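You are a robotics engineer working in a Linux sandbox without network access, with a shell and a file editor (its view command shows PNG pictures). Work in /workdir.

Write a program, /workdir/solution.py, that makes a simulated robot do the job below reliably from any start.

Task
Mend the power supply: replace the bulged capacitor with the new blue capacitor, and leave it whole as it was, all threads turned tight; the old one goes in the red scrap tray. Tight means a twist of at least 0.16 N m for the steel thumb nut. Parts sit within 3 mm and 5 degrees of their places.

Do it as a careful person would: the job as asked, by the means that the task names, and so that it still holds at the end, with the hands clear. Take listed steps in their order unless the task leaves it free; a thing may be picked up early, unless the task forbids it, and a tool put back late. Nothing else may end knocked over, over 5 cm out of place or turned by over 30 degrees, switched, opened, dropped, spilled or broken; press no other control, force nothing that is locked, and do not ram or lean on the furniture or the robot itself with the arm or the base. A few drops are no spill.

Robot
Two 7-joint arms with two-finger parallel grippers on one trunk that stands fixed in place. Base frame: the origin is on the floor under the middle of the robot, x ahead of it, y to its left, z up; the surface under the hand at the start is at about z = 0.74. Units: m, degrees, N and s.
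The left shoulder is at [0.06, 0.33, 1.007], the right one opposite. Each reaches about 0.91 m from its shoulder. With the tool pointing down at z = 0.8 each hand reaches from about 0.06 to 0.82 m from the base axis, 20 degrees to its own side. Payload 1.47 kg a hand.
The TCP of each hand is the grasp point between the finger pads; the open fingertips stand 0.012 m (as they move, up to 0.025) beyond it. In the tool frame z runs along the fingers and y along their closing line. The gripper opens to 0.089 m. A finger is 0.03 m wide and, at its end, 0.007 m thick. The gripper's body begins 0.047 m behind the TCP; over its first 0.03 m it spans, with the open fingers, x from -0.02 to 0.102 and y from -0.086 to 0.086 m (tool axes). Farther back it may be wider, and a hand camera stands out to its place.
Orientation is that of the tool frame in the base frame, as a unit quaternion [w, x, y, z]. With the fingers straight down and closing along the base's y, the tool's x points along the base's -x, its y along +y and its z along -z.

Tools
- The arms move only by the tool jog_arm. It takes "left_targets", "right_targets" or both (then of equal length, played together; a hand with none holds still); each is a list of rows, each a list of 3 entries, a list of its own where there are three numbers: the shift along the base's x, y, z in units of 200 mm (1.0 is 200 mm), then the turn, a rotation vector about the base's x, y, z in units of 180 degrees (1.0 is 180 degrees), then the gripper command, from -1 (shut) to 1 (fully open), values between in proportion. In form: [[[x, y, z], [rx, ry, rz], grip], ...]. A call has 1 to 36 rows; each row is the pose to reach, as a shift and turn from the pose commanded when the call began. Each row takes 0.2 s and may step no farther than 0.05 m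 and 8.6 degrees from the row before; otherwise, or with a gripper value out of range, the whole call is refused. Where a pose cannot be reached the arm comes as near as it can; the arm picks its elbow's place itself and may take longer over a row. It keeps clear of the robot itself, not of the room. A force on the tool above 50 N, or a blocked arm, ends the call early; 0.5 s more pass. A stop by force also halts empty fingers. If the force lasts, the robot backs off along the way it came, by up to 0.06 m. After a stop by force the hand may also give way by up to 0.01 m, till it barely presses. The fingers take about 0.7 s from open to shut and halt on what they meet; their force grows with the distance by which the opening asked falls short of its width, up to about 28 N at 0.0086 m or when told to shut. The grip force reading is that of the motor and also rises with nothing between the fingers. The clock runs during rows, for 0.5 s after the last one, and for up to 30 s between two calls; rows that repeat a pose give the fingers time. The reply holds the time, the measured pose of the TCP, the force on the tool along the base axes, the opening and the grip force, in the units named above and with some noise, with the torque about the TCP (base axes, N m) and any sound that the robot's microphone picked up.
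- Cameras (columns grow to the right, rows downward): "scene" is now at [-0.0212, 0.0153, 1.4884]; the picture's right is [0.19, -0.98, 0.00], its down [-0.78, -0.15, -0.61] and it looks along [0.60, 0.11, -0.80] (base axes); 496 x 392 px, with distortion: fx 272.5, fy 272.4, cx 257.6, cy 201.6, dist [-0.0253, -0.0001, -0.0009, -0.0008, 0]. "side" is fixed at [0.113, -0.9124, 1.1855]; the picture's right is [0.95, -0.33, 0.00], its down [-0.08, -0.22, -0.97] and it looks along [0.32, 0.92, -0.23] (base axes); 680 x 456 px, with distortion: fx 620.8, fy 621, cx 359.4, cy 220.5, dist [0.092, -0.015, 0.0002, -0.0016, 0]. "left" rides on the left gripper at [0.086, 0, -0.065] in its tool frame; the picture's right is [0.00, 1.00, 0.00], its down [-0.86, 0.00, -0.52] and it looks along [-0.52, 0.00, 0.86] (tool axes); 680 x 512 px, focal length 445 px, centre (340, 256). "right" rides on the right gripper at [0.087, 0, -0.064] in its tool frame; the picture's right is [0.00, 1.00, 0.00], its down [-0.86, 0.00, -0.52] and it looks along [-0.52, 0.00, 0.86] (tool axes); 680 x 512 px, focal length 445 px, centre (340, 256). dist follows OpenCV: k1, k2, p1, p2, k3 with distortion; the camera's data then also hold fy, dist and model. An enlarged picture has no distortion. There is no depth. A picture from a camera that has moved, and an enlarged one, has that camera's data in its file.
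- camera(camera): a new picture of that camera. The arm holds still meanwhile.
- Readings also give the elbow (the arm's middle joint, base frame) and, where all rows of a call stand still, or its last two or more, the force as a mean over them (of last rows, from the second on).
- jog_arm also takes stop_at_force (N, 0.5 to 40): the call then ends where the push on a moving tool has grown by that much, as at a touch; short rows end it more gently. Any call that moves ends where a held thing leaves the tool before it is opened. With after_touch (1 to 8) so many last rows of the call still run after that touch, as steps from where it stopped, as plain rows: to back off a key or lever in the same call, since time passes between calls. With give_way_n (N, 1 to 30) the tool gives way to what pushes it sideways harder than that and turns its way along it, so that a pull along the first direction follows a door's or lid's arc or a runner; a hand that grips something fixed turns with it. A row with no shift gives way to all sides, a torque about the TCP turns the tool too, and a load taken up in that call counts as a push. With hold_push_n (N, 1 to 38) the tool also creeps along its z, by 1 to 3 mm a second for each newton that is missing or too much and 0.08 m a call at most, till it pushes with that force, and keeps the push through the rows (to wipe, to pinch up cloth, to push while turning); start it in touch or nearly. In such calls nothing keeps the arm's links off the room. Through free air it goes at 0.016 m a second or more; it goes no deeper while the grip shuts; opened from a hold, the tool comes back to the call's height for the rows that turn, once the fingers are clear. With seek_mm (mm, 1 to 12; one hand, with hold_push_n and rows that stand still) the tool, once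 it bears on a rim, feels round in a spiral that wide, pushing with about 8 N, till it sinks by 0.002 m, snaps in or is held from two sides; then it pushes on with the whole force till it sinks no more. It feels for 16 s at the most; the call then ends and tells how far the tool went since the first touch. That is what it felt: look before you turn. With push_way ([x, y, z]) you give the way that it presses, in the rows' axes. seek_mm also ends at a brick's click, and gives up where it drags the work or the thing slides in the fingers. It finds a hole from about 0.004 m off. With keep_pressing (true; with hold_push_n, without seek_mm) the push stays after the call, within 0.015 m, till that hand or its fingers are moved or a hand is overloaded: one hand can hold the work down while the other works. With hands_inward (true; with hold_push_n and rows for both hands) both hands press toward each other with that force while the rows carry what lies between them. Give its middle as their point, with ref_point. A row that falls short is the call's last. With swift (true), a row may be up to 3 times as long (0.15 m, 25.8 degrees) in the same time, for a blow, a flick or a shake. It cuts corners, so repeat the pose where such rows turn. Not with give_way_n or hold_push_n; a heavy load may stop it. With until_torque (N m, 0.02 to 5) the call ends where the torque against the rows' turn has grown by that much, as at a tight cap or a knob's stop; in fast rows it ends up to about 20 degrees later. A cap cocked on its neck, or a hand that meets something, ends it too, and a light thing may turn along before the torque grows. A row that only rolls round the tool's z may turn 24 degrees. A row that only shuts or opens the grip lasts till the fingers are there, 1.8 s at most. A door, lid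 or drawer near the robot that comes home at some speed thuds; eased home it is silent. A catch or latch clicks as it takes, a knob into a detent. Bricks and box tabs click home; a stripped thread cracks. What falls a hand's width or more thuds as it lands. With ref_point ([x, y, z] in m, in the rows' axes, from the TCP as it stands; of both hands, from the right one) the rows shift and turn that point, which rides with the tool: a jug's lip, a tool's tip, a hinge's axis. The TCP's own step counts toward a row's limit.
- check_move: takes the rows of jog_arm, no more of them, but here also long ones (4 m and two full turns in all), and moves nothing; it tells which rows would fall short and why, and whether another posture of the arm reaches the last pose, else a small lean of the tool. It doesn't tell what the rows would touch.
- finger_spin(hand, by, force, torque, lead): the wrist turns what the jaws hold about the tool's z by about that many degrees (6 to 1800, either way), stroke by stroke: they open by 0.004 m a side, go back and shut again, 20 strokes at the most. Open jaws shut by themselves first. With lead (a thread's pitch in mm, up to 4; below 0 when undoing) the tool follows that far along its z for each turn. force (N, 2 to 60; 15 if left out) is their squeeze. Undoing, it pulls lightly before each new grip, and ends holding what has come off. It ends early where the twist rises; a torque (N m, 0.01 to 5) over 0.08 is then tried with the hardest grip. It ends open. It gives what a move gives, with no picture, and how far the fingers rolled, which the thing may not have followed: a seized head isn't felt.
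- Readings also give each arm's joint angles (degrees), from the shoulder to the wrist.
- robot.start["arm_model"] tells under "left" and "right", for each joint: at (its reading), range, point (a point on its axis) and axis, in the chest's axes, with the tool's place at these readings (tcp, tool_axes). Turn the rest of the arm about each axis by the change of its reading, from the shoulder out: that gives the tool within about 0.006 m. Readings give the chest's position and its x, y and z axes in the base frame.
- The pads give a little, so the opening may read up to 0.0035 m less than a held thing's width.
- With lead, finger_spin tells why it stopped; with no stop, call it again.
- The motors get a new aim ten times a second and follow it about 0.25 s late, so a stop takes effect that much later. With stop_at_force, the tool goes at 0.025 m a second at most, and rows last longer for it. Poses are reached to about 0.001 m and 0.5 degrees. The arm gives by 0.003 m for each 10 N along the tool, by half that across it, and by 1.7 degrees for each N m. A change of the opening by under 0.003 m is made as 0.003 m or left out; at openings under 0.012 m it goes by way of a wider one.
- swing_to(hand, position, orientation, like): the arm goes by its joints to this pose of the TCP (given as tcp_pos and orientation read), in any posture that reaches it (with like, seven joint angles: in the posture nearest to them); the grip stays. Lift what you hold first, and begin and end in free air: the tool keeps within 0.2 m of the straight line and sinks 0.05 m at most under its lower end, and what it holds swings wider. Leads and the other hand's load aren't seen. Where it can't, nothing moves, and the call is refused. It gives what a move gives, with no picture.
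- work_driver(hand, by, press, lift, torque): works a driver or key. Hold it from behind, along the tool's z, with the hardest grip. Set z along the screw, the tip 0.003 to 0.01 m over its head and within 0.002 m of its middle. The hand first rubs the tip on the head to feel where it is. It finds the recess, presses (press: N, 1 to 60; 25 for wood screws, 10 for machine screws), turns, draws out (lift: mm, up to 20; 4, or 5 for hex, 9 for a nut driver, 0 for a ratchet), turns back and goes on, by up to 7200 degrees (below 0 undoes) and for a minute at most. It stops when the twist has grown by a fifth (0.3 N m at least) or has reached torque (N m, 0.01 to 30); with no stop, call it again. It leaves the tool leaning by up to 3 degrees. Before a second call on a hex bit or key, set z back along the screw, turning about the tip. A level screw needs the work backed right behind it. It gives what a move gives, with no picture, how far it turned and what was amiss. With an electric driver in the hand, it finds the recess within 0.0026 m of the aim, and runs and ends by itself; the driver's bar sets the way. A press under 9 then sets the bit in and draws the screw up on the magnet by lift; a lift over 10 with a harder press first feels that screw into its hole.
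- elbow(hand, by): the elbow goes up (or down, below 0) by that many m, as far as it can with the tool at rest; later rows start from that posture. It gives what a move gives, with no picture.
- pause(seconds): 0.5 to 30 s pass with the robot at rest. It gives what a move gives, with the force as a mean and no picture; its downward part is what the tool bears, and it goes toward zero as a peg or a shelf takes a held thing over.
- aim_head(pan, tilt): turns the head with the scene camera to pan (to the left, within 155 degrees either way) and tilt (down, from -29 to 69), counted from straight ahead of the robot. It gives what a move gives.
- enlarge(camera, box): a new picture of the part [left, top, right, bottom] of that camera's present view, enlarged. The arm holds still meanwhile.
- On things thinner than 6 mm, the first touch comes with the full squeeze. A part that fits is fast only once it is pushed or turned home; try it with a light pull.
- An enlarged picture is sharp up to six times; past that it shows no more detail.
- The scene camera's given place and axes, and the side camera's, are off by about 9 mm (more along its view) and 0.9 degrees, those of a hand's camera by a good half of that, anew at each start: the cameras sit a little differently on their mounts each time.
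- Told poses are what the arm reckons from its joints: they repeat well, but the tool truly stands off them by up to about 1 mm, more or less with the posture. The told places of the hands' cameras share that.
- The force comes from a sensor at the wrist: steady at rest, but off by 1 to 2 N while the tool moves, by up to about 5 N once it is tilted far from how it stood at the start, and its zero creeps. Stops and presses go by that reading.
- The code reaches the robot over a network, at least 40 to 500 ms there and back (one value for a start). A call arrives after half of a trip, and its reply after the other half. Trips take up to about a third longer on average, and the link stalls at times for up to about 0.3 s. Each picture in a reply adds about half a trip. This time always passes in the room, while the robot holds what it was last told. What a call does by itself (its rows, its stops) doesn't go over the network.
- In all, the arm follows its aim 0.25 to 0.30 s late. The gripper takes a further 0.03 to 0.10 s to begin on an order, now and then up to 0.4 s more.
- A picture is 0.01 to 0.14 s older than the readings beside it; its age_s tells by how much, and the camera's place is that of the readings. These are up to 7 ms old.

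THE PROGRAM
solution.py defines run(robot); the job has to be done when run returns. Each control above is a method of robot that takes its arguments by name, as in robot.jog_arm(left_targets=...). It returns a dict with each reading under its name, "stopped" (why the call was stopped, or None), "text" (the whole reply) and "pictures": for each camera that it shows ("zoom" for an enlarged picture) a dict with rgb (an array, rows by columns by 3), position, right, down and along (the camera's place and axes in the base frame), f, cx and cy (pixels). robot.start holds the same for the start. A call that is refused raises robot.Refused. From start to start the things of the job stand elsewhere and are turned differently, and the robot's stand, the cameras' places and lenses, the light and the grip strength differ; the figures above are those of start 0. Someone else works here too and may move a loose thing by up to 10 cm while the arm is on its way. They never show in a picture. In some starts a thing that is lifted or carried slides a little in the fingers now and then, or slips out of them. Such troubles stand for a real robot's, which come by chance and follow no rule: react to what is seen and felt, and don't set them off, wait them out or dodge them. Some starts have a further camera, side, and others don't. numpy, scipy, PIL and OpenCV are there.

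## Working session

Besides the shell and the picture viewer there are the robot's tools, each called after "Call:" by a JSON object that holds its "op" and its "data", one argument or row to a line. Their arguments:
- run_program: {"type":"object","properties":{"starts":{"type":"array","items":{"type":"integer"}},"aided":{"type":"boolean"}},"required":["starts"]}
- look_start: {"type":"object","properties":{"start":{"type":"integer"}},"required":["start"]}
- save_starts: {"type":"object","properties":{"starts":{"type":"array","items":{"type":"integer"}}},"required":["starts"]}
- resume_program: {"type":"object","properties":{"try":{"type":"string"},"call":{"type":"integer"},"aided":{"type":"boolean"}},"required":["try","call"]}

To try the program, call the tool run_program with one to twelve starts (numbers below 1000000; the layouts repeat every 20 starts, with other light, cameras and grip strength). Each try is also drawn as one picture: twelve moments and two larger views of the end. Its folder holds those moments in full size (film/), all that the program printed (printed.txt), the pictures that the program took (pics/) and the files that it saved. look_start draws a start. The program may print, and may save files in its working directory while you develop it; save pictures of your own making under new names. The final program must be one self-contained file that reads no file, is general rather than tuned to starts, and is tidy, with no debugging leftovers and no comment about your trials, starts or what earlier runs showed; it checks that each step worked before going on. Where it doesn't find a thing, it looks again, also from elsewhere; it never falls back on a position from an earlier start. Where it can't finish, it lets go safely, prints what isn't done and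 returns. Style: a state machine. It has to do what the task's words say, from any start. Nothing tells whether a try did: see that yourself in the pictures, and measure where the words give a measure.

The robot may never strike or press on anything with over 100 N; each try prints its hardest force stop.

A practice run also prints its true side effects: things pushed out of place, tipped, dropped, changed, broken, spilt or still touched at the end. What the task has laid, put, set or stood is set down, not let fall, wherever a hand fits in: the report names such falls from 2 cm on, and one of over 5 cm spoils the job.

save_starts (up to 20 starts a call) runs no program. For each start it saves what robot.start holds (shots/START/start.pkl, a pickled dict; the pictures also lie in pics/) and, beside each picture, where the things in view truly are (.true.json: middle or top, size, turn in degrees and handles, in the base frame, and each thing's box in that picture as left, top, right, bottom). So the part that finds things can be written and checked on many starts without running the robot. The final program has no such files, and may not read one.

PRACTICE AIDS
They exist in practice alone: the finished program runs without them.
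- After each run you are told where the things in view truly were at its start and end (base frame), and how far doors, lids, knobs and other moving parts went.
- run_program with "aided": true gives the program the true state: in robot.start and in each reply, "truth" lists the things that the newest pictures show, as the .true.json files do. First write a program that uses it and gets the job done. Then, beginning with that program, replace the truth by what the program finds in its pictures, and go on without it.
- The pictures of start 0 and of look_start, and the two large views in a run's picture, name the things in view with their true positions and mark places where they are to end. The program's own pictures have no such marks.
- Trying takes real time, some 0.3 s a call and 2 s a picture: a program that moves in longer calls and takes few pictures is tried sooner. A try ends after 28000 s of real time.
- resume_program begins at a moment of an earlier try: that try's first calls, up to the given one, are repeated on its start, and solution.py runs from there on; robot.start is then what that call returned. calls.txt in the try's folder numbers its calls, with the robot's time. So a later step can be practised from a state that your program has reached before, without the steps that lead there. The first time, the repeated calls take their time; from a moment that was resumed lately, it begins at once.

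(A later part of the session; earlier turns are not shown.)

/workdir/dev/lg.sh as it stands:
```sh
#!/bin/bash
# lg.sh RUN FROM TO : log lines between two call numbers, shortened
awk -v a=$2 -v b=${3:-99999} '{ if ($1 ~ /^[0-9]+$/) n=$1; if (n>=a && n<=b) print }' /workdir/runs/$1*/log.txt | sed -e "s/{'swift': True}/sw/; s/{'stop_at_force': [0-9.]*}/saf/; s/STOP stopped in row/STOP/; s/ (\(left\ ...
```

Call:
{"op": "run_program", "data": {
  "starts": [22,24,25,26,27,28],
  "aided": true
}}

```text
start 22: the program ran to its end; ended at 962 s after 376 calls; force stops 0; side effects: none; picture: runs/043_start22/film.png
truly, at the start (base frame, m): green capacitor cover middle [0.658, 0.042, 0.821], turned -45.0 degrees; blue capacitor middle [0.713, -0.123, 0.753], turned -180.0 degrees; steel thumb nut middle [0.6, 0.1, 0.858], turned -45.0 degrees; steel thumb nut middle [0.716, -0.016, 0.858], turned -45.0 degrees; red scrap tray top [0.487, 0.008, 0.744], turned -81.0 degrees; red scrap tray middle [0.487, 0.008, 0.754], turned -81.0 degrees; power supply chassis middle [0.689, 0.074, 0.8], turned -45.0 degrees
truly, at the end (base frame, m): green capacitor cover middle [0.658, 0.043, 0.821], turned -45.0 degrees; blue capacitor middle [0.657, 0.042, 0.811], turned -45.0 degrees; steel thumb nut middle [0.599, 0.1, 0.858], turned 56.0 degrees; steel thumb nut middle [0.715, -0.016, 0.858], turned 21.0 degrees; bulged capacitor middle [0.488, 0.01, 0.771], turned -60.0 degrees; red scrap tray top [0.487, 0.008, 0.744], turned -81.0 degrees
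376 The supply is mended: left thumb nut 0.26 N m, right thumb nut 0.32 N m

start 24: the program ran to its end; ended at 810 s after 324 calls; force stops 0; side effects: none; picture: runs/043_start24/film.png
truly, at the start (base frame, m): green capacitor cover middle [0.545, -0.035, 0.821], turned -90.0 degrees; blue capacitor middle [0.431, -0.065, 0.753], turned 113.0 degrees; steel thumb nut middle [0.545, 0.047, 0.858], turned -90.0 degrees; steel thumb nut middle [0.545, -0.117, 0.858], turned -90.0 degrees; red scrap tray top [0.414, 0.091, 0.744], turned -60.0 degrees; red scrap tray middle [0.414, 0.091, 0.754], turned -60.0 degrees; small plywood block middle [0.55, -0.24, 0.749], turned -90.0 degrees; power supply chassis middle [0.59, -0.035, 0.8], turned -90.0 degrees
truly, at the end (base frame, m): green capacitor cover middle [0.545, -0.035, 0.821], turned -90.0 degrees; blue capacitor middle [0.545, -0.035, 0.81], turned -90.0 degrees; steel thumb nut middle [0.545, 0.047, 0.858], turned 48.0 degrees; steel thumb nut middle [0.545, -0.117, 0.858], turned 30.0 degrees; bulged capacitor middle [0.415, 0.092, 0.771], turned -70.0 degrees; red scrap tray top [0.414, 0.091, 0.744], turned -60.0 degrees; small plywood block middle [0.55, -0.24, 0.749], turned -90.0 degrees
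324 The supply is mended: left thumb nut 0.25 N m, right thumb nut 0.26 N m

start 25: the program ran to its end; ended at 622 s after 250 calls; force stops 0; side effects: none; picture: runs/043_start25/film.png
truly, at the start (base frame, m): green capacitor cover middle [0.595, 0.065, 0.821], turned -90.0 degrees; blue capacitor middle [0.483, 0.077, 0.753], turned 73.0 degrees; steel thumb nut middle [0.595, 0.147, 0.858], turned -90.0 degrees; steel thumb nut middle [0.595, -0.017, 0.858], turned -90.0 degrees; red scrap tray top [0.414, 0.197, 0.744], turned -96.0 degrees; red scrap tray middle [0.414, 0.197, 0.754], turned -96.0 degrees; small plywood block middle [0.6, -0.14, 0.749], turned -90.0 degrees; power supply chassis middle [0.64, 0.065, 0.8], turned -90.0 degrees
truly, at the end (base frame, m): aluminium clamp bar middle [0.534, 0.008, 0.743], turned -92.0 degrees; red insulating strip middle [0.421, -0.109, 0.742], turned -45.0 degrees; green capacitor cover middle [0.421, 0.066, 0.77], turned 0.0 degrees; blue capacitor middle [0.595, 0.111, 0.811], turned -90.0 degrees; blue capacitor middle [0.595, 0.065, 0.81], turned -90.0 degrees; blue capacitor middle [0.595, 0.019, 0.811], turned -90.0 degrees; steel thumb nut middle [0.521, -0.108, 0.747], turned -21.0 degrees; steel thumb nut middle [0.596, -0.224, 0.747], turned 51.0 degrees; bulged capacitor middle [0.415, 0.197, 0.771], turned -80.0 degrees; red scrap tray top [0.414, 0.197, 0.744], turned -96.0 degrees; red scrap tray middle [0.414, 0.197, 0.754], turned -96.0 degrees
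132 lift_off: the load left the left hand
213 put_on: the load left the left hand
228 drag_out: no hand can get at the clamp bar
231 drag_out: no hand can get at the clamp bar
236 drag_out: no hand can get at the clamp bar
240 drag_out: no hand can get at the clamp bar
244 drag_out: no hand can get at the clamp bar
248 drag_out: no hand can get at the clamp bar
250 Not done: the cover is not in its place; the insulating strip is not in its place; the clamp bar is not in its place; the left thumb nut is not in its place; the right thumb nut is not in its place; the left thumb nut is not known to be tight; the right thumb nut is not known to be tight

start 26: the program ran to its end; ended at 833 s after 326 calls; force stops 0; side effects: none; picture: runs/043_start26/film.png
truly, at the start (base frame, m): green capacitor cover middle [0.545, 0.115, 0.821], turned -90.0 degrees; blue capacitor middle [0.445, -0.04, 0.753], turned 13.0 degrees; steel thumb nut middle [0.545, 0.197, 0.858], turned -90.0 degrees; steel thumb nut middle [0.545, 0.033, 0.858], turned -90.0 degrees; red scrap tray top [0.335, 0.153, 0.744], turned -107.0 degrees; small plywood block middle [0.55, -0.09, 0.749], turned -90.0 degrees; red scrap tray middle [0.335, 0.153, 0.754], turned -107.0 degrees; power supply chassis middle [0.59, 0.115, 0.8], turned -90.0 degrees
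truly, at the end (base frame, m): green capacitor cover middle [0.545, 0.115, 0.821], turned -90.0 degrees; blue capacitor middle [0.545, 0.115, 0.811], turned -89.0 degrees; steel thumb nut middle [0.545, 0.198, 0.858], turned -39.0 degrees; steel thumb nut middle [0.544, 0.034, 0.858], turned -130.0 degrees; bulged capacitor middle [0.336, 0.153, 0.771], turned -100.0 degrees; red scrap tray top [0.335, 0.153, 0.744], turned -107.0 degrees; red scrap tray middle [0.335, 0.153, 0.754], turned -107.0 degrees
326 The supply is mended: left thumb nut 0.29 N m, right thumb nut 0.24 N m

start 27: the program ran to its end; ended at 808 s after 332 calls; force stops 0; side effects: none; picture: runs/043_start27/film.png
truly, at the start (base frame, m): green capacitor cover middle [0.495, 0.015, 0.821], turned -90.0 degrees; blue capacitor middle [0.356, 0.001, 0.753], turned 73.0 degrees; steel thumb nut middle [0.495, 0.097, 0.858], turned -90.0 degrees; steel thumb nut middle [0.495, -0.067, 0.858], turned -90.0 degrees; red scrap tray top [0.326, 0.146, 0.744], turned -100.0 degrees; small plywood block middle [0.5, -0.19, 0.749], turned -90.0 degrees; power supply chassis middle [0.54, 0.015, 0.8], turned -90.0 degrees; red scrap tray middle [0.326, 0.146, 0.754], turned -100.0 degrees
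truly, at the end (base frame, m): green capacitor cover middle [0.496, 0.015, 0.821], turned -90.0 degrees; blue capacitor middle [0.495, 0.015, 0.81], turned -90.0 degrees; steel thumb nut middle [0.495, 0.097, 0.858], turned 53.0 degrees; steel thumb nut middle [0.495, -0.067, 0.858], turned 94.0 degrees; bulged capacitor middle [0.327, 0.146, 0.771], turned -90.0 degrees; red scrap tray top [0.326, 0.146, 0.744], turned -100.0 degrees; red scrap tray middle [0.326, 0.146, 0.754], turned -100.0 degrees; small plywood block middle [0.5, -0.19, 0.749], turned -90.0 degrees
332 The supply is mended: left thumb nut 0.23 N m, right thumb nut 0.26 N m

start 28: the program ran to its end; ended at 780 s after 327 calls; force stops 0; side effects: none; picture: runs/043_start28/film.png
truly, at the start (base frame, m): green capacitor cover middle [0.545, 0.015, 0.821], turned -90.0 degrees; blue capacitor middle [0.422, -0.114, 0.753], turned 116.0 degrees; steel thumb nut middle [0.545, 0.097, 0.858], turned -90.0 degrees; steel thumb nut middle [0.545, -0.067, 0.858], turned -90.0 degrees; red scrap tray top [0.373, 0.102, 0.744], turned -104.0 degrees; red scrap tray middle [0.373, 0.102, 0.754], turned -104.0 degrees; small plywood block middle [0.55, -0.19, 0.749], turned -90.0 degrees; power supply chassis middle [0.59, 0.015, 0.8], turned -90.0 degrees
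truly, at the end (base frame, m): green capacitor cover middle [0.546, 0.015, 0.821], turned -90.0 degrees; blue capacitor middle [0.545, 0.015, 0.81], turned -90.0 degrees; steel thumb nut middle [0.545, 0.097, 0.858], turned 54.0 degrees; steel thumb nut middle [0.545, -0.067, 0.858], turned -110.0 degrees; bulged capacitor middle [0.373, 0.101, 0.771], turned -90.0 degrees; red scrap tray top [0.373, 0.102, 0.744], turned -104.0 degrees
327 The supply is mended: left thumb nut 0.25 N m, right thumb nut 0.25 N m
```

```bash
cd /workdir && W=220 dev/lg.sh 043_start25 120 250 | cut -c1-230
```

```text
 120 t=321.6 r n=8 d=[0. 0. 8.] r=0.0 saf p=[ 0.5936 -0.0178 0.895 ] y=-19.6 l=[-0. -0.1] F=[-0.2, -0.2, -0.4] Tz=-0.01 w=0.0237 g=27.8 J7=-111 
== park right thumb nut (call 120, t=322)
 121 t=330.0 r n=24 d=[ 0.9 -203.8 -102.6] r=40.4 {'swift': False} p=[ 0.5945 -0.221 0.7921] y=-60.1 l=[-0.3 0.2] F=[0.0, -0.3, -0.5] Tz=-0.01 w=0.0237 g=28.4 J7=-87 
 122 elbow {'hand': 'right', 'by': 0.2}
 123 t=335.3 r n=21 d=[ -0. 0. -33.] r=0.1 saf p=[ 0.595 -0.2209 0.7676] y=-60.0 l=[-0.2 -0. ] F=[0.1, 0.0, 0.2] Tz=-0.01 w=0.0237 g=28.2 J7=-95 STOP 16
 124 t=336.3 r n=1 d=[0. 0. 0.] r=0.0 p=[ 0.5949 -0.2209 0.7676] y=-60.0 l=[-0.2 -0. ] F=[0.0, -0.1, 0.0] Tz=0.0 w=0.0296 g=0.1 J7=-95 
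 125 t=337.4 r n=1 d=[0. 0. 0.] r=0.0 p=[ 0.595 -0.2209 0.7676] y=-60.0 l=[-0.2 -0. ] F=[0.0, -0.2, 0.1] Tz=0.0 w=0.0377 g=0.0 J7=-95 
 126 t=339.0 r n=5 d=[-0. 0.1 65. ] r=0.0 p=[ 0.5944 -0.2213 0.8324] y=-60.0 l=[-0.2 -0. ] F=[0.2, -0.2, -0.1] Tz=-0.02 w=0.0377 g=0.1 J7=-98 
== lift_off cover (call 126, t=339)
 127 t=342.0 r n=11 d=[-264.7 -218.9 244.6] r=142.2 sw p=[ 0.3293 -0.4398 1.0769] y=157.7 l=[0.1 0.1] F=[0.3, -0.1, 0.0] Tz=-0.01 w=0.0377 g=0.1 J7=-8 
 128 t=345.2 l n=13 d=[ 265.3 -385.7 -161.4] r=112.2 sw p=[0.5956 0.0534 0.916 ] y=89.6 l=[0.1 0.2] F=[-0.6, 0.2, 0.5] Tz=0.0 w=0.0705 g=0.0 J7=-60 
 129 camera 'left'
 fit COVER pic129 r=0.01 [0.5948 0.0669 0.85 ] d=[-0.3 0.7 -1. ] yaw=-90.12 sup=0.91 seen=0.59 tint=0.92 OK 0.3s
 130 t=350.3 l n=11 d=[ -0.4 0.9 -65.1] r=0.1 saf p=[0.5952 0.055 0.8503] y=89.9 l=[0.1 0.1] F=[-0.5, 0.3, 0.2] Tz=0.0 w=0.0705 g=0.1 J7=-59 
 131 t=351.8 l n=1 d=[0. 0. 0.] r=0.0 p=[0.5953 0.0545 0.8505] y=89.8 l=[ 0.1 -0.1] F=[-0.4, 0.4, -0.1] Tz=0.0 w=0.0559 g=27.9 J7=-59 
 132 t=354.7 l n=10 d=[ 0. 0. 77.] r=0.0 p=[0.5953 0.0543 0.9283] y=89.8 l=[ 0.1 -0.2] F=[-0.3, 0.4, 0.4] Tz=-0.01 w=0.0013 g=3.2 J7=-59 STOP 10
PRINT lift_off: the load left the left hand
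== recover cover (call 132, t=355)
 133 t=355.7 l n=1 d=[0. 0. 0.] r=0.0 p=[0.5953 0.0545 0.9281] y=89.8 l=[ 0.1 -0.2] F=[-0.4, 0.2, 0.0] Tz=0.0 w=0.006 g=0.0 J7=-59 
 134 t=356.8 l n=1 d=[0. 0. 0.] r=0.0 p=[0.5954 0.0545 0.9281] y=89.8 l=[ 0.1 -0.2] F=[-0.3, 0.3, 0.0] Tz=-0.01 w=0.0148 g=0.0 J7=-59 
 135 t=358.5 l n=5 d=[-0.1 -0. 65. ] r=0.0 p=[0.5948 0.0541 0.9939] y=89.8 l=[ 0.1 -0.2] F=[-0.6, 0.4, 0.2] Tz=-0.01 w=0.0148 g=0.2 J7=-60 
== search cover (call 135, t=358)
 136 t=359.8 l n=2 d=[ 0.1 0.1 -78. ] r=0.3 sw p=[0.5954 0.0546 0.9154] y=89.8 l=[-0.1 0.1] F=[-0.5, 0.2, -0.3] Tz=0.0 w=0.0697 g=0.1 J7=-60 
 137 camera 'left'
 fit COVER pic137 r=0.01 [0.5956 0.0657 0.8502] d=[ 0.5 -0.5 -0.8] yaw=-90.04 sup=0.90 seen=0.59 tint=0.91 OK 0.3s
== lift_off cover (call 137, t=360)
 138 t=361.0 l n=1 d=[-0.1 -0.1 0.1] r=0.1 sw p=[0.5953 0.0547 0.9154] y=89.8 l=[-0.1 -0.1] F=[-0.5, 0.1, 0.0] Tz=0.0 w=0.0697 g=0.1 J7=-60 
 139 camera 'left'
 fit COVER pic139 r=0.01 [0.5956 0.0657 0.8502] d=[ 0.5 -0.5 -0.8] yaw=-90.05 sup=0.93 seen=0.59 tint=0.92 OK 0.3s
 140 t=366.0 l n=11 d=[ 0.5 -0.7 -64.9] r=0.0 saf p=[0.5958 0.0535 0.8504] y=89.8 l=[-0.1 -0.1] F=[-0.4, 0.4, 0.1] Tz=0.0 w=0.0697 g=0.0 J7=-59 
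 141 t=367.6 l n=1 d=[0. 0. 0.] r=0.0 p=[0.5955 0.0536 0.8504] y=90.2 l=[-0.1 0.1] F=[-0.3, 0.1, -0.1] Tz=0.03 w=0.0559 g=27.8 J7=-58 
 142 t=370.2 l n=10 d=[ 0. 0. 77.] r=0.0 p=[0.5957 0.0535 0.9276] y=90.2 l=[-0.2 -0. ] F=[-0.1, 0.4, -1.9] Tz=-0.01 w=0.0559 g=27.8 J7=-59 
== park cover (call 142, t=370)
 143 t=377.8 l n=25 d=[-164. 13.2 -103.2] r=90.2 {'swift': False} p=[0.4321 0.0669 0.8246] y=180.0 l=[-0.1 0.1] F=[0.0, 0.1, -1.3] Tz=0.0 w=0.0559 g=27.9 J7=36 
 144 t=382.0 l n=21 d=[ -0.1 -0. -33. ] r=0.1 saf p=[0.4323 0.0666 0.7997] y=-179.5 l=[-0.2 -0.1] F=[-0.5, 0.2, -0.2] Tz=-0.01 w=0.0559 g=27.3 J7=38 STOP 17
 145 t=383.0 l n=1 d=[0. 0. 0.] r=0.0 p=[0.4323 0.0666 0.7998] y=-179.5 l=[-0.2 -0.1] F=[-0.5, 0.2, 0.2] Tz=0.0 w=0.0616 g=0.0 J7=38 
 146 t=384.0 l n=1 d=[0. 0. 0.] r=0.0 p=[0.4323 0.0666 0.7997] y=-179.5 l=[-0.2 -0.1] F=[-0.4, 0.2, 0.1] Tz=0.0 w=0.0697 g=0.0 J7=38 
 147 t=385.7 l n=5 d=[-0.1 0.1 65. ] r=0.0 p=[0.4312 0.0663 0.865 ] y=-179.5 l=[-0.2 -0.1] F=[-0.2, 0.3, -0.3] Tz=0.0 w=0.0697 g=0.1 J7=36 
== lift_off insulating strip (call 147, t=386)
 148 t=387.9 l n=7 d=[163.5 -12.2 67.7] r=90.5 sw p=[0.5957 0.0548 0.9329] y=89.9 l=[ 0.1 -0.4] F=[-0.2, 0.5, -0.5] Tz=0.0 w=0.0616 g=0.0 J7=-59 
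 149 camera 'left'
 fit STRIP pic149 r=0.01 [0.5953 0.0669 0.8475] d=[ 0.2 0.7 -0.5] yaw=-90.05 sup=0.89 seen=0.60 tint=1.00 OK 0.2s
 150 t=393.1 l n=12 d=[ -0.1 0.4 -73.1] r=0.2 saf p=[0.5949 0.0547 0.8593] y=90.0 l=[0. 0.2] F=[0.0, 0.3, 0.2] Tz=0.01 w=0.0616 g=0.1 J7=-58 
 151 t=394.9 l n=1 d=[0. 0. 0.] r=0.0 p=[0.595 0.0547 0.8592] y=90.0 l=[0. 0.2] F=[0.0, 0.3, 0.0] Tz=0.0 w=0.0468 g=28.0 J7=-58 
 152 t=396.7 l n=6 d=[ 0. 0. 24.] r=0.0 p=[0.5953 0.055 0.8837] y=90.0 l=[0. 0.2] F=[-0.2, 0.2, -0.8] Tz=-0.01 w=0.0468 g=27.7 J7=-58 
== park insulating strip (call 152, t=397)
 153 t=401.8 l n=22 d=[-167. -171.7 -95.5] r=45.0 {'swift': False} p=[ 0.4274 -0.1166 0.7873] y=134.8 l=[0. 0.1] F=[0.2, 0.6, -0.5] Tz=0.01 w=0.0468 g=28.2 J7=10 
 154 t=405.9 l n=21 d=[ 0.1 -0. -32.8] r=0.1 saf p=[ 0.4281 -0.1169 0.7634] y=134.8 l=[-0.1 0. ] F=[0.2, 0.1, 0.0] Tz=-0.01 w=0.0468 g=27.8 J7=11 STOP 16
 155 t=406.9 l n=1 d=[0. 0. 0.] r=0.0 p=[ 0.428 -0.1169 0.7634] y=134.8 l=[-0.1 0. ] F=[0.1, 0.4, 0.0] Tz=0.01 w=0.0528 g=0.1 J7=11 
 156 t=408.0 l n=1 d=[0. 0. 0.] r=0.0 p=[ 0.4281 -0.1169 0.7634] y=134.8 l=[-0.1 0. ] F=[0.0, 0.3, 0.0] Tz=0.01 w=0.0608 g=0.0 J7=11 
 157 t=409.8 l n=5 d=[ 0. 0.1 65. ] r=0.0 p=[ 0.4279 -0.1167 0.829 ] y=134.8 l=[-0.1 0. ] F=[-0.1, 0.4, 0.1] Tz=0.0 w=0.0608 g=0.0 J7=10 
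== lift_off clamp bar (call 157, t=410)
 158 t=412.5 l n=10 d=[167.1 171. 99.6] r=44.8 sw p=[0.5955 0.0544 0.9278] y=90.2 l=[-0.2 0.2] F=[-0.4, 0.8, 0.2] Tz=0.02 w=0.0416 g=0.1 J7=-59 
 159 camera 'left'
 fit BAR pic159 r=0.01 [0.5957 0.066 0.8444] d=[ 0.6 -0.2 0.4] yaw=-90.10 sup=0.78 seen=0.61 tint=1.00 OK 0.2s
 160 t=417.9 l n=12 d=[ 0.4 -9.3 -72.8] r=0.2 saf p=[0.5956 0.0452 0.855 ] y=89.8 l=[-0.1 -0.4] F=[-0.3, 0.2, 0.1] Tz=0.0 w=0.0416 g=0.0 J7=-57 
 161 t=419.4 l n=1 d=[0. 0. 0.] r=0.0 p=[0.5954 0.0452 0.8549] y=89.8 l=[-0.1 -0.4] F=[-0.8, 0.3, -0.1] Tz=-0.04 w=0.0281 g=28.4 J7=-57 
 162 t=421.5 l n=7 d=[ 0. 0. 30.] r=0.0 p=[0.5951 0.0451 0.8852] y=89.8 l=[-0.1 -0.4] F=[-0.1, 0.4, -0.8] Tz=-0.01 w=0.0276 g=27.8 J7=-58 
== park clamp bar (call 162, t=422)
 163 t=428.3 l n=25 d=[-233.3 -273.4 -97.1] r=15.0 {'swift': False} p=[ 0.3618 -0.2284 0.7879] y=104.8 l=[-0.1 -0.5] F=[0.0, 0.3, -0.9] Tz=0.01 w=0.0276 g=28.3 J7=-6 
 164 t=432.2 l n=21 d=[ 0.1 0. -32.9] r=0.0 saf p=[ 0.3625 -0.2284 0.765 ] y=104.8 l=[-0.1 -0.3] F=[-0.1, 0.3, 0.5] Tz=0.0 w=0.0276 g=28.2 J7=-6 STOP 16
 165 t=433.3 l n=1 d=[0. 0. 0.] r=0.0 p=[ 0.3626 -0.2285 0.7649] y=104.8 l=[ 0.4 -0.3] F=[0.0, 0.3, 0.1] Tz=0.0 w=0.0328 g=0.0 J7=-6 
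 166 t=434.3 l n=1 d=[0. 0. 0.] r=0.0 p=[ 0.3625 -0.2285 0.7649] y=104.8 l=[ 0.4 -0.3] F=[0.0, 0.1, -0.1] Tz=0.0 w=0.0421 g=0.1 J7=-6 
 167 t=435.9 l n=5 d=[-0.2 0.1 65. ] r=0.0 p=[ 0.3627 -0.2275 0.8299] y=104.8 l=[ 0.4 -0.3] F=[0.2, 0.4, -0.2] Tz=-0.01 w=0.0421 g=0.2 J7=-7 
== find_old bulged capacitor (call 167, t=436)
 168 t=439.0 l n=12 d=[232.5 299. 83.1] r=14.8 sw p=[0.5939 0.0703 0.9127] y=90.2 l=[-0.1 0.1] F=[-0.2, 0.3, 0.2] Tz=0.0 w=0.0889 g=0.0 J7=-60 
 169 camera 'left'
== unplug bulged capacitor (call 169, t=439)
 170 t=440.7 l n=1 d=[ 0.5 -4.6 -25. ] r=0.1 sw p=[0.595 0.0667 0.8878] y=90.3 l=[ 0. -0.2] F=[0.1, 0.5, -0.1] Tz=0.0 w=0.0408 g=0.0 J7=-59 
 171 t=444.6 l n=11 d=[ 0. -0.1 -50. ] r=0.1 saf p=[0.5951 0.0664 0.8378] y=89.8 l=[-0.1 -0.1] F=[0.1, 0.2, -0.3] Tz=0.0 w=0.0408 g=0.1 J7=-59 
 172 t=445.7 l n=1 d=[0. 0. 0.] r=0.0 p=[0.5946 0.0663 0.8378] y=89.8 l=[ 0. -0.] F=[-1.5, 0.5, 0.4] Tz=-0.01 w=0.0268 g=27.6 J7=-59 
 173 t=448.9 l n=13 d=[ 0. 0. 25.] r=0.0 p=[0.5955 0.0663 0.8632] y=89.8 l=[-0.1 -0.1] F=[0.0, 0.3, -0.4] Tz=0.0 w=0.0268 g=28.4 J7=-59 heard: pop
== scrap_old bulged capacitor (call 173, t=449)
 174 t=453.4 l n=19 d=[-180.3 131.4 -20.2] r=9.9 {'swift': False} p=[0.4149 0.1972 0.8427] y=100.1 l=[-0.2 -0. ] F=[0.1, 0.2, -0.3] Tz=0.01 w=0.0268 g=27.5 J7=-61 
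 175 camera 'left'
 fit TRAY pic175 r=0.02 [0.4151 0.1977 0.768 ] d=[0.2 0.1 0. ] yaw=-96.21 sup=0.65 seen=0.57 tint=1.00 OK 0.1s
 fit TRAY pic175 r=0.13 [0.4151 0.1977 0.768 ] d=[0.2 0.1 0. ] yaw=-96.21 sup=0.65 seen=0.57 tint=1.00 OK 0.9s
 176 t=455.8 l n=2 d=[ 0.2 0.2 -20. ] r=0.1 {'swift': False} p=[0.4143 0.1977 0.8231] y=100.1 l=[-0.1 0.1] F=[0.0, 0.3, -0.3] Tz=0.0 w=0.0268 g=27.3 J7=-60 
 177 t=459.8 l n=21 d=[ 0.2 0. -33.1] r=0.1 saf p=[0.415 0.1978 0.7984] y=100.0 l=[-0.1 0.1] F=[0.1, 0.2, 0.0] Tz=0.0 w=0.0268 g=28.1 J7=-59 STOP 16
 178 t=460.8 l n=1 d=[0. 0. 0.] r=0.0 p=[0.4149 0.1978 0.7984] y=100.0 l=[-0.1 0.1] F=[0.0, 0.3, 0.1] Tz=0.01 w=0.0325 g=0.1 J7=-59 
 179 t=461.8 l n=1 d=[0. 0. 0.] r=0.0 p=[0.4149 0.1977 0.7984] y=100.0 l=[-0.1 0.1] F=[-0.2, 0.2, 0.1] Tz=0.01 w=0.0403 g=0.0 J7=-59 
 180 t=463.6 l n=5 d=[ 0. 0. 65.] r=0.0 p=[0.415 0.1979 0.8635] y=100.1 l=[-0.2 -0. ] F=[0.1, 0.3, -0.1] Tz=0.0 w=0.0403 g=0.1 J7=-61 
== check_tray bulged capacitor (call 180, t=464)
 181 t=465.2 l n=2 d=[ 0.2 -1. 56.5] r=0.5 sw p=[0.4153 0.1965 0.9197] y=99.5 l=[0.1 0.2] F=[0.1, 0.3, -0.2] Tz=-0.01 w=0.0884 g=0.1 J7=-62 
 182 camera 'left'
 fit TRAY pic182 r=0.02 [0.4127 0.1979 0.768 ] d=[-2.4 0.2 0. ] yaw=-95.97 sup=0.92 seen=1.00 tint=1.00 OK 0.1s
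 fit OLD_CAP pic182 r=0.02 [0.4153 0.1978 0.798 ] d=[0.1 0.1 0. ] yaw=-170.00 sup=0.84 seen=1.00 tint=1.00 OK 0.1s
== fetch new capacitor (call 182, t=465)
 183 t=468.6 l n=12 d=[ 41.7 -442.5 -61. ] r=39.6 sw p=[ 0.4583 -0.2455 0.86 ] y=59.6 l=[ 0.1 -0.1] F=[0.3, 0.4, 0.7] Tz=0.0 w=0.0411 g=0.0 J7=-58 
 184 camera 'left'
 fit NEW_CAP pic184 r=0.02 [ 0.4568 -0.2454 0.794 ] d=[-0.1 0.4 0. ] yaw=-30.02 sup=0.89 seen=1.00 tint=1.00 OK 0.1s
 fit NUT pic184 r=0.01 [ 0.5202 -0.109 0.754 ] d=[ 0.7 -0.7 0. ] yaw=179.98 sup=0.91 seen=1.00 tint=1.00 OK 0.1s
 fit NUT pic184 r=0.01 [ 0.5943 -0.2236 0.754 ] d=[-0.1 -2.9 0. ] yaw=-60.02 sup=0.92 seen=0.65 tint=1.00 OK 0.1s
 fit STRIP pic184 r=0.01 [ 0.4202 -0.1091 0.744 ] d=[ 0.7 -0.9 0. ] yaw=-45.44 sup=0.82 seen=0.73 tint=1.00 OK 0.1s
 fit BAR pic184 r=0.01 [ 0.3537 -0.1946 0.746 ] d=[-3.2 13.5 0. ] yaw=-75.25 sup=0.41 seen=0.37 tint=1.00 no 0.2s
 fit BLOCK pic184 r=0.01 [ 0.5986 -0.1406 0.758 ] d=[-2.2 -3.1 0. ] yaw=-90.21 sup=0.88 seen=0.26 tint=1.00 OK 0.1s
 185 t=474.1 l n=11 d=[ -0.5 0.3 -65.3] r=0.4 saf p=[ 0.4564 -0.2455 0.7932] y=59.2 l=[ 0.1 -0.1] F=[-0.1, 0.5, 0.1] Tz=0.0 w=0.0411 g=0.0 J7=-57 
 186 t=475.1 l n=1 d=[0. 0. 0.] r=0.0 p=[ 0.4566 -0.2455 0.7936] y=59.2 l=[ 0.1 -0.1] F=[0.0, 0.4, 0.5] Tz=0.0 w=0.0268 g=27.7 J7=-57 
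 187 t=476.4 l n=3 d=[ 0. 0. 20.] r=0.0 p=[ 0.4566 -0.2456 0.8132] y=59.2 l=[ 0.1 -0.1] F=[0.0, 0.3, -0.4] Tz=-0.01 w=0.0268 g=27.8 J7=-57 
== plug_in new capacitor (call 187, t=476)
 188 t=484.3 l n=36 d=[128.6 289.8 98.4] r=195.4 {'swift': False} p=[0.5848 0.0441 0.9118] y=-105.2 l=[-0.1 0.2] F=[0.4, 0.5, -0.5] Tz=-0.01 w=0.0268 g=27.8 J7=99 
 189 t=486.1 l n=5 d=[ 9.9 22.1 -44.4] r=15.0 {'swift': False} p=[0.5948 0.0662 0.8667] y=-90.2 l=[-0.2 0.1] F=[-0.1, 0.3, -0.5] Tz=0.01 w=0.0268 g=27.9 J7=110 
 190 pause {'seconds': 0.5}
 191 camera 'left'
 fit NEW_CAP pic191 r=0.01 [0.5951 0.067 0.8676] d=[0.1 1.1 0. ] yaw=-179.92 sup=0.88 seen=1.00 tint=1.00 OK 0.1s
 192 t=489.4 l n=4 d=[ -0.1 -1. -16.8] r=0.0 saf p=[0.5951 0.0652 0.851 ] y=-90.2 l=[-0.2 0.1] F=[-0.1, 0.2, -0.2] Tz=0.0 w=0.0268 g=27.7 J7=110 
 193 t=491.4 l n=12 d=[ -0. 0. -13.1] r=0.0 saf p=[0.5947 0.0658 0.8459] y=-90.2 l=[-0.2 0.1] F=[-0.2, 0.6, -0.3] Tz=0.0 w=0.0268 g=28.0 J7=110 STOP 7
 194 t=494.1 l n=10 d=[0. 0. 0.] r=0.0 {'hold_push_n': 20} p=[0.5947 0.0654 0.8371] y=-90.2 l=[-0.2 0.2] F=[-10.4, 5.5, 19.4] Tz=0.0 w=0.0268 g=28.1 J7=110 heard: snap
 195 t=494.9 l n=1 d=[0. 0. 5.9] r=0.0 p=[0.5946 0.0654 0.8371] y=-90.2 l=[-0.2 0.2] F=[-5.3, 3.0, 9.7] Tz=0.01 w=0.0268 g=27.9 J7=110 
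 196 t=495.7 l n=1 d=[0. 0. 3.] r=0.0 p=[0.5946 0.0654 0.8371] y=-90.2 l=[-0.2 0.1] F=[-2.8, 1.8, 5.0] Tz=0.01 w=0.0268 g=28.2 J7=110 
 197 t=496.6 l n=1 d=[0. 0. 1.6] r=0.0 p=[0.5946 0.0654 0.8371] y=-90.2 l=[-0.2 0.1] F=[-2.1, 1.4, 3.4] Tz=0.01 w=0.0268 g=27.7 J7=110 
 198 t=497.4 l n=1 d=[0. 0. 1.1] r=0.0 p=[0.5945 0.0654 0.8371] y=-90.2 l=[-0.2 0.1] F=[-1.0, 1.0, 2.2] Tz=-0.01 w=0.0268 g=27.5 J7=110 
 199 t=498.3 l n=1 d=[0. 0. 0.7] r=0.0 p=[0.5945 0.0654 0.8371] y=-90.2 l=[-0.2 0. ] F=[0.4, 0.4, 0.5] Tz=0.0 w=0.0268 g=28.2 J7=110 
 200 t=499.1 l n=1 d=[0.4 0. 0. ] r=0.1 p=[0.5946 0.0654 0.8371] y=-90.2 l=[-0.2 0.2] F=[-2.4, 0.6, 0.9] Tz=0.0 w=0.0268 g=27.7 J7=110 
 201 t=500.6 l n=4 d=[0. 0. 2.] r=0.0 p=[0.5947 0.0655 0.8371] y=-90.2 l=[-0.3 0.2] F=[-2.2, -0.3, -4.4] Tz=-0.01 w=0.0268 g=27.7 J7=109 
 202 t=502.5 l n=1 d=[0. 0. 0.] r=0.0 p=[0.5948 0.0655 0.8373] y=-90.2 l=[-0.3 0.3] F=[0.3, 0.3, -0.3] Tz=0.0 w=0.0325 g=0.2 J7=109 
 203 t=503.5 l n=1 d=[0. 0. 0.] r=0.0 p=[0.5948 0.0655 0.8372] y=-90.2 l=[-0.3 0.3] F=[0.1, 0.3, -0.2] Tz=0.0 w=0.0403 g=0.1 J7=109 
 204 t=505.2 l n=5 d=[ 0. 0.1 65. ] r=0.0 p=[0.5956 0.0657 0.9041] y=-90.2 l=[-0.3 0.2] F=[-0.1, 0.4, -0.4] Tz=-0.02 w=0.0403 g=0.0 J7=110 
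 205 t=508.2 l n=12 d=[-0.3 5.6 8.9] r=179.8 sw p=[0.5952 0.0705 0.9127] y=89.5 l=[-0.2 -0.2] F=[0.4, 0.0, 0.0] Tz=0.0 w=0.0889 g=0.0 J7=-60 
 206 camera 'left'
 fit NEW_CAP pic206 r=0.01 [0.5951 0.066 0.838 ] d=[-0. -0.2 0. ] yaw=179.98 sup=0.85 seen=1.00 tint=1.00 OK 0.0s
== fetch clamp bar (call 206, t=508)
 207 t=511.8 l n=13 d=[-235.1 -290.7 -82.5] r=15.2 sw p=[ 0.3599 -0.2199 0.8309] y=104.8 l=[-0.2 0.1] F=[0.2, 0.1, 0.2] Tz=-0.01 w=0.0424 g=0.1 J7=-6 
 208 camera 'left'
 fit BAR pic208 r=0.02 [ 0.3578 -0.2082 0.746 ] d=[ 0.9 -0. 0. ] yaw=-75.31 sup=0.75 seen=0.61 tint=1.00 OK 0.2s
 fit STRIP pic208 r=0.01 [ 0.4211 -0.1095 0.744 ] d=[ 0.9 -0.3 0. ] yaw=-45.34 sup=0.70 seen=0.35 tint=1.00 OK 0.2s
 209 t=516.6 l n=12 d=[ 0.9 0. -70.7] r=0.2 saf p=[ 0.3613 -0.22 0.7637] y=104.8 l=[-0. 0.2] F=[0.1, 0.5, -0.1] Tz=0.0 w=0.0424 g=0.2 J7=-5 STOP 10
 210 t=517.5 l n=1 d=[0. 0. 1.6] r=0.0 p=[ 0.3609 -0.2201 0.765 ] y=104.8 l=[-0.2 0.1] F=[0.0, 0.4, -0.2] Tz=0.0 w=0.0424 g=0.0 J7=-5 
 211 t=519.3 l n=1 d=[0. 0. 0.] r=0.0 p=[ 0.3608 -0.2193 0.7658] y=104.8 l=[-0.2 0.1] F=[0.3, -0.2, 0.2] Tz=-0.01 w=0.0281 g=28.0 J7=-5 
 212 t=520.5 l n=3 d=[ 0. 0. 20.] r=0.0 p=[ 0.361 -0.2187 0.785 ] y=104.8 l=[-0.2 0.1] F=[0.0, 0.2, -1.3] Tz=-0.01 w=0.0281 g=28.2 J7=-6 
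== put_on clamp bar (call 212, t=520)
 213 t=525.0 l n=25 d=[234.1 274.2 112.7] r=14.7 {'swift': False} p=[ 0.5432 -0.0053 0.8951] y=96.5 l=[-0.2 -0. ] F=[-0.1, 0.3, -0.2] Tz=-0.01 w=0.0 g=22.6 J7=-43 STOP 20
PRINT put_on: the load left the left hand
== recover clamp bar (call 213, t=525)
 214 t=526.8 l n=1 d=[0. 0. 0.] r=0.0 p=[ 0.5435 -0.0059 0.8966] y=96.5 l=[-0.2 -0. ] F=[-0.1, 0.2, -0.2] Tz=-0.01 w=0.006 g=0.1 J7=-43 
 215 t=527.9 l n=1 d=[0. 0. 0.] r=0.0 p=[ 0.5434 -0.0048 0.8964] y=96.5 l=[-0.2 -0. ] F=[0.0, 0.4, 0.0] Tz=-0.01 w=0.014 g=0.0 J7=-43 
 216 t=529.5 l n=5 d=[-0. 0.1 65. ] r=0.0 p=[ 0.5425 -0.0051 0.9615] y=96.5 l=[-0.2 -0. ] F=[0.0, 0.4, -0.2] Tz=-0.01 w=0.014 g=0.0 J7=-44 
== search clamp bar (call 216, t=530)
 217 t=531.1 l n=2 d=[ -3.3 -24.7 49. ] r=10.4 sw p=[ 0.5395 -0.0297 1.0102] y=86.1 l=[ 0.2 -0.1] F=[0.0, 0.2, -0.1] Tz=-0.01 w=0.0889 g=0.1 J7=-52 
 218 camera 'left'
 219 t=534.6 l n=13 d=[-209.6 469.8 67. ] r=116.1 sw p=[0.3298 0.4393 1.0768] y=-157.7 l=[ 0.2 -0.2] F=[-0.4, 0.4, -0.4] Tz=0.02 w=0.0889 g=0.0 J7=4 
 220 t=538.8 r n=14 d=[241.8 466.6 -67. ] r=57.1 sw p=[0.5715 0.0261 1.0103] y=-145.0 l=[ 0. -0.1] F=[-0.4, 0.1, -0.2] Tz=-0.01 w=0.0889 g=0.0 J7=14 
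 221 camera 'right'
 fit NUT pic218 r=0.01 [ 0.5217 -0.1012 0.754 ] d=[1.5 7.7 0. ] yaw=179.98 sup=0.45 seen=0.23 tint=1.00 no 0.1s
 fit COVER pic218 r=0.01 [0.421 0.0678 0.8 ] d=[1.4 0.9 0. ] yaw=0.22 sup=0.84 seen=1.00 tint=0.88 OK 0.2s
 fit STRIP pic218 r=0.01 [ 0.4207 -0.1082 0.744 ] d=[0.5 0.9 0. ] yaw=-45.03 sup=0.96 seen=0.36 tint=1.00 OK 0.1s
 fit OLD_CAP pic218 r=0.01 [0.4148 0.1979 0.798 ] d=[-0.5 0.2 0. ] yaw=-170.00 sup=0.77 seen=1.00 tint=1.00 OK 0.1s
 fit TRAY pic218 r=0.01 [0.4142 0.1965 0.768 ] d=[ 1.5 -1.3 0. ] yaw=-96.73 sup=0.74 seen=0.74 tint=0.52 OK 0.1s
 fit NUT pic221 r=0.01 [ 0.5213 -0.1076 0.754 ] d=[1. 1.4 0. ] yaw=179.98 sup=0.85 seen=1.00 tint=1.00 OK 0.1s
 fit NUT pic221 r=0.01 [ 0.5961 -0.2226 0.754 ] d=[1.8 1. 0. ] yaw=-60.02 sup=0.86 seen=1.00 tint=1.00 OK 0.1s
 fit COVER pic221 r=0.01 [0.4204 0.067 0.8 ] d=[-0.5 -0.7 0. ] yaw=0.21 sup=0.95 seen=0.64 tint=1.00 OK 0.3s
 fit STRIP pic221 r=0.01 [ 0.4211 -0.1079 0.744 ] d=[0.9 1.2 0. ] yaw=-45.25 sup=0.84 seen=1.00 tint=1.00 OK 0.1s
 fit OLD_CAP pic221 r=0.01 [0.4149 0.1977 0.798 ] d=[ 0.1 -0.2 0. ] yaw=-170.00 sup=0.71 seen=0.46 tint=1.00 OK 0.1s
 fit TRAY pic221 r=0.01 [0.4128 0.1977 0.768 ] d=[-1.4 1.2 0. ] yaw=-95.44 sup=0.81 seen=0.51 tint=0.90 OK 0.1s
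 fit BLOCK pic221 r=0.01 [ 0.6 -0.1391 0.758 ] d=[-0.8 -1.6 0. ] yaw=-90.16 sup=0.95 seen=1.00 tint=1.00 OK 0.1s
== review (call 221, t=539)
 222 t=550.6 r n=14 d=[-241.5 -466.5 67. ] r=57.1 sw p=[ 0.331 -0.4397 1.077 ] y=158.0 l=[0.2 0.3] F=[-0.5, 0.2, -0.1] Tz=-0.01 w=0.0889 g=0.0 J7=-9 
 223 t=553.8 l n=13 d=[ 297.3 -401.5 -67. ] r=49.4 sw p=[0.6278 0.0392 1.0106] y=153.0 l=[0.1 0.3] F=[0.0, 0.4, -0.4] Tz=-0.01 w=0.0889 g=0.0 J7=6 
 224 camera 'left'
 225 t=556.1 l n=7 d=[-24.5 51.4 -0.1] r=104.9 sw p=[0.6026 0.0894 1.0094] y=-102.2 l=[ 0. -0.] F=[-0.1, 0.5, -0.3] Tz=0.0 w=0.0889 g=0.0 J7=102 
 226 camera 'left'
 fit NUT pic224 r=0.01 [ 0.5212 -0.1075 0.754 ] d=[-0. 0.1 0. ] yaw=179.98 sup=0.92 seen=1.00 tint=1.00 OK 0.1s
 fit COVER pic224 r=0.01 [0.4212 0.067 0.8 ] d=[ 0.7 -0. 0. ] yaw=0.15 sup=0.86 seen=1.00 tint=1.00 OK 0.2s
 fit STRIP pic224 r=0.01 [ 0.4212 -0.1087 0.744 ] d=[ 0.2 -0.8 0. ] yaw=-45.39 sup=0.91 seen=0.77 tint=1.00 OK 0.2s
 fit BAR pic224 r=0.01 [0.5345 0.0085 0.746 ] d=[ 0.2 -0.1 0. ] yaw=87.49 sup=0.80 seen=0.55 tint=1.00 OK 0.2s
 fit OLD_CAP pic224 r=0.01 [0.4159 0.1972 0.798 ] d=[ 1.2 -0.7 0. ] yaw=-170.00 sup=0.60 seen=1.00 tint=1.00 OK 0.1s
 fit TRAY pic224 r=0.01 [0.4153 0.1971 0.768 ] d=[ 2.5 -0.6 0. ] yaw=-96.07 sup=0.63 seen=1.00 tint=1.00 OK 0.1s
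 fit BLOCK pic224 r=0.01 [ 0.6001 -0.1389 0.758 ] d=[0.1 0.3 0. ] yaw=-89.89 sup=0.93 seen=0.53 tint=1.00 OK 0.1s
 fit NUT pic226 r=0.01 [ 0.5218 -0.1061 0.754 ] d=[0.6 1.4 0. ] yaw=179.98 sup=0.65 seen=1.00 tint=1.00 OK 0.1s
 fit NUT pic226 r=0.01 [ 0.5967 -0.2208 0.754 ] d=[0.5 1.8 0. ] yaw=-60.02 sup=0.92 seen=1.00 tint=1.00 OK 0.1s
 fit COVER pic226 r=0.01 [0.4214 0.0683 0.8 ] d=[0.3 1.3 0. ] yaw=0.18 sup=0.92 seen=0.55 tint=1.00 OK 0.3s
 fit STRIP pic226 r=0.01 [ 0.4223 -0.1069 0.744 ] d=[1.1 1.8 0. ] yaw=-45.36 sup=0.91 seen=1.00 tint=1.00 OK 0.2s
 fit BAR pic226 r=0.01 [0.5314 0.0097 0.746 ] d=[-3.1 1.1 0. ] yaw=89.96 sup=0.50 seen=1.00 tint=1.00 no 0.2s
 fit BAR pic226 r=0.11 [0.5314 0.0097 0.746 ] d=[-3.1 1.1 0. ] yaw=89.97 sup=0.51 seen=1.00 tint=1.00 no 1.2s
 fit OLD_CAP pic226 r=0.01 [0.4216 0.1994 0.798 ] d=[6.8 1.5 0. ] yaw=-170.00 sup=0.73 seen=0.09 tint=1.00 no 0.1s
 fit OLD_CAP pic226 r=0.11 [0.3934 0.1205 0.794 ] d=[-21.4 -77.4 0. ] yaw=-170.00 sup=0.43 seen=0.48 tint=1.00 no 0.3s
 fit LYING_OLD_CAP pic226 r=0.16 [0.4656 0.1494 0.7535] d=[ 50.8 -48.6 0. ] yaw=108.73 sup=0.47 seen=1.00 tint=0.50 no 0.9s
 fit TRAY pic226 r=0.01 [0.416 0.1968 0.768 ] d=[ 3.2 -0.9 0. ] yaw=-95.99 sup=0.73 seen=0.26 tint=1.00 no 0.2s
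 fit TRAY pic226 r=0.11 [0.3995 0.1835 0.768 ] d=[-13.3 -14.2 0. ] yaw=174.02 sup=0.73 seen=0.29 tint=1.00 no 0.9s
 fit BLOCK pic226 r=0.01 [ 0.6006 -0.1375 0.758 ] d=[0.5 1.4 0. ] yaw=-90.13 sup=0.88 seen=0.96 tint=1.00 OK 0.1s
== fetch clamp bar (call 226, t=556)
== make_room clamp bar (call 226, t=556)
== drag_out clamp bar (call 226, t=556)
 227 t=564.5 l n=6 d=[-50.7 -82.5 -69.9] r=81.9 sw p=[0.5532 0.0077 0.9402] y=175.6 l=[0. 0.1] F=[-0.1, 0.7, 0.2] Tz=0.01 w=0.0889 g=0.1 J7=33 
 228 camera 'left'
 fit BAR pic228 r=0.02 [0.5347 0.0081 0.746 ] d=[ 0.2 -0.5 0. ] yaw=87.50 sup=0.77 seen=0.55 tint=1.00 OK 0.2s
PRINT drag_out: no hand can get at the clamp bar
== recover clamp bar (call 228, t=564)
 229 t=566.1 l n=1 d=[0. 0. 0.] r=0.0 p=[0.5528 0.0073 0.9403] y=175.8 l=[-0.1 0.1] F=[-0.1, 0.3, -0.2] Tz=0.0 w=0.0889 g=0.1 J7=34 
== fetch clamp bar (call 229, t=566)
== make_room clamp bar (call 229, t=566)
== drag_out clamp bar (call 229, t=566)
 230 t=568.9 l n=6 d=[-18.9 -16.8 -0. ] r=90.0 sw p=[ 0.5335 -0.0097 0.9399] y=85.5 l=[-0.1 -0.2] F=[-0.3, 0.5, 0.1] Tz=0.01 w=0.0889 g=0.0 J7=-49 
 231 camera 'left'
 fit BAR pic231 r=0.02 [0.5345 0.0084 0.746 ] d=[-0.2 0.3 0. ] yaw=87.45 sup=0.78 seen=0.62 tint=1.00 OK 0.2s
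PRINT drag_out: no hand can get at the clamp bar
== recover clamp bar (call 231, t=569)
 232 t=570.5 l n=1 d=[0. 0. 0.] r=0.0 p=[ 0.5337 -0.0096 0.94 ] y=85.9 l=[-0.1 -0.2] F=[-0.2, 0.3, -0.2] Tz=0.0 w=0.0889 g=0.0 J7=-49 
== fetch clamp bar (call 232, t=570)
== make_room clamp bar (call 232, t=570)
== drag_out clamp bar (call 232, t=570)
 233 t=575.5 l n=13 d=[-203.5 449.5 137.1] r=116.4 sw p=[0.3312 0.4394 1.0768] y=-157.9 l=[-0.1 -0. ] F=[-0.2, 0.3, -0.1] Tz=0.0 w=0.0889 g=0.0 J7=-3 
 234 t=579.7 r n=14 d=[ 218.7 458.6 -137.1] r=57.6 sw p=[0.5496 0.0179 0.9411] y=-144.7 l=[-0.4 0. ] F=[-0.3, -0.1, -0.2] Tz=-0.01 w=0.0889 g=0.1 J7=17 
 235 elbow {'hand': 'right', 'by': 0.2}
 236 camera 'right'
 fit BAR pic236 r=0.02 [0.5338 0.0084 0.746 ] d=[-0.7 0. 0. ] yaw=87.60 sup=0.65 seen=0.78 tint=1.00 OK 0.2s
 fit BAR pic236 r=0.13 [0.5272 0.0086 0.746 ] d=[-7.3 0.2 0. ] yaw=90.05 sup=0.51 seen=0.88 tint=1.00 no 1.1s
PRINT drag_out: no hand can get at the clamp bar
== recover clamp bar (call 236, t=581)
 237 t=584.8 r n=1 d=[0. 0. 0.] r=0.0 p=[0.5488 0.0184 0.9398] y=-144.3 l=[-0.1 0.2] F=[-0.2, -0.1, 0.0] Tz=0.0 w=0.0889 g=0.1 J7=9 
== fetch clamp bar (call 237, t=585)
== make_room clamp bar (call 237, t=585)
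== drag_out clamp bar (call 237, t=585)
 238 t=589.4 r n=14 d=[-219.1 -458.5 136.9] r=57.6 sw p=[ 0.3287 -0.4399 1.0766] y=157.7 l=[ 0.3 -0.2] F=[-0.2, -0.1, -0.4] Tz=-0.01 w=0.0889 g=0.1 J7=1 
 239 t=593.4 l n=13 d=[ 215.2 -444.8 -137. ] r=71.3 sw p=[ 0.5456 -0.0043 0.9412] y=131.0 l=[-0.1 -0.2] F=[-0.1, 0.5, -0.1] Tz=0.0 w=0.0889 g=0.2 J7=-3 
 240 camera 'left'
 fit BAR pic240 r=0.02 [0.5344 0.0085 0.746 ] d=[0.6 0.1 0. ] yaw=87.44 sup=0.64 seen=0.94 tint=1.00 OK 0.2s
 fit BAR pic240 r=0.13 [0.5344 0.0085 0.746 ] d=[0.6 0.1 0. ] yaw=87.44 sup=0.64 seen=0.94 tint=1.00 OK 1.3s
PRINT drag_out: no hand can get at the clamp bar
== recover clamp bar (call 240, t=593)
 241 t=597.0 l n=1 d=[0. 0. 0.] r=0.0 p=[ 0.5454 -0.0044 0.9401] y=131.0 l=[-0. -0.1] F=[-0.2, 0.5, -0.3] Tz=0.0 w=0.0889 g=0.0 J7=-3 
== fetch clamp bar (call 241, t=597)
== make_room clamp bar (call 241, t=597)
== drag_out clamp bar (call 241, t=597)
 242 t=601.3 l n=13 d=[-215.5 444.8 136.9] r=71.3 sw p=[0.3288 0.4397 1.0776] y=-157.6 l=[-0.3 -0.2] F=[-0.2, 0.1, -0.5] Tz=-0.01 w=0.0889 g=0.1 J7=-3 
 243 t=604.7 r n=14 d=[ 219.1 458.7 -137. ] r=57.7 sw p=[0.5489 0.0184 0.9398] y=-144.5 l=[-0.2 -0.1] F=[-0.1, -0.1, 0.3] Tz=-0.01 w=0.0889 g=0.0 J7=9 
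 244 camera 'right'
 fit BAR pic244 r=0.02 [0.5335 0.0086 0.746 ] d=[-1. 0.1 0. ] yaw=87.60 sup=0.62 seen=0.80 tint=1.00 OK 0.2s
 fit BAR pic244 r=0.13 [0.5268 0.0087 0.746 ] d=[-7.6 0.1 0. ] yaw=90.09 sup=0.49 seen=0.88 tint=1.00 no 1.2s
PRINT drag_out: no hand can get at the clamp bar
== recover clamp bar (call 244, t=605)
 245 t=607.9 r n=1 d=[0. 0. 0.] r=0.0 p=[0.5483 0.0193 0.939 ] y=-144.5 l=[-0.1 -0.1] F=[-0.3, 0.1, -0.3] Tz=-0.02 w=0.0889 g=0.1 J7=9 
== fetch clamp bar (call 245, t=608)
== make_room clamp bar (call 245, t=608)
== drag_out clamp bar (call 245, t=608)
 246 t=612.3 r n=14 d=[-218.9 -458.7 137.1] r=57.7 sw p=[ 0.3293 -0.4401 1.0767] y=158.0 l=[ 0.1 -0.1] F=[-0.3, -0.5, 0.1] Tz=-0.03 w=0.0889 g=0.1 J7=1 
 247 t=615.6 l n=13 d=[ 215.3 -444.7 -137.2] r=71.4 sw p=[ 0.5456 -0.0058 0.9403] y=130.7 l=[ 0.3 -0.1] F=[-0.3, -0.1, 0.3] Tz=-0.01 w=0.0889 g=0.1 J7=-4 
 248 camera 'left'
 fit BAR pic248 r=0.02 [0.5345 0.0087 0.746 ] d=[1. 0.1 0. ] yaw=87.43 sup=0.64 seen=0.94 tint=1.00 OK 0.2s
 fit BAR pic248 r=0.13 [0.5345 0.0087 0.746 ] d=[1. 0.1 0. ] yaw=87.43 sup=0.65 seen=0.94 tint=1.00 OK 1.2s
PRINT drag_out: no hand can get at the clamp bar
== give_up clamp bar (call 248, t=616)
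 249 t=618.3 l n=1 d=[0. 0. 0.] r=0.0 p=[ 0.545 -0.0048 0.9402] y=130.9 l=[ 0.1 -0. ] F=[-0.5, 0.4, -0.1] Tz=-0.01 w=0.0889 g=0.0 J7=-4 
 250 t=621.6 l n=13 d=[-215.2 444.9 137. ] r=71.4 sw p=[0.3291 0.4398 1.0766] y=-157.7 l=[-0.2 0.2] F=[-0.1, 0.2, -0.3] Tz=0.0 w=0.0889 g=0.1 J7=-4 
PRINT Not done: the cover is not in its place; the insulating strip is not in its place; the clamp bar is not in its place; the left thumb nut is not in its place; the right thumb nut is not in its place; the left thumb 
```

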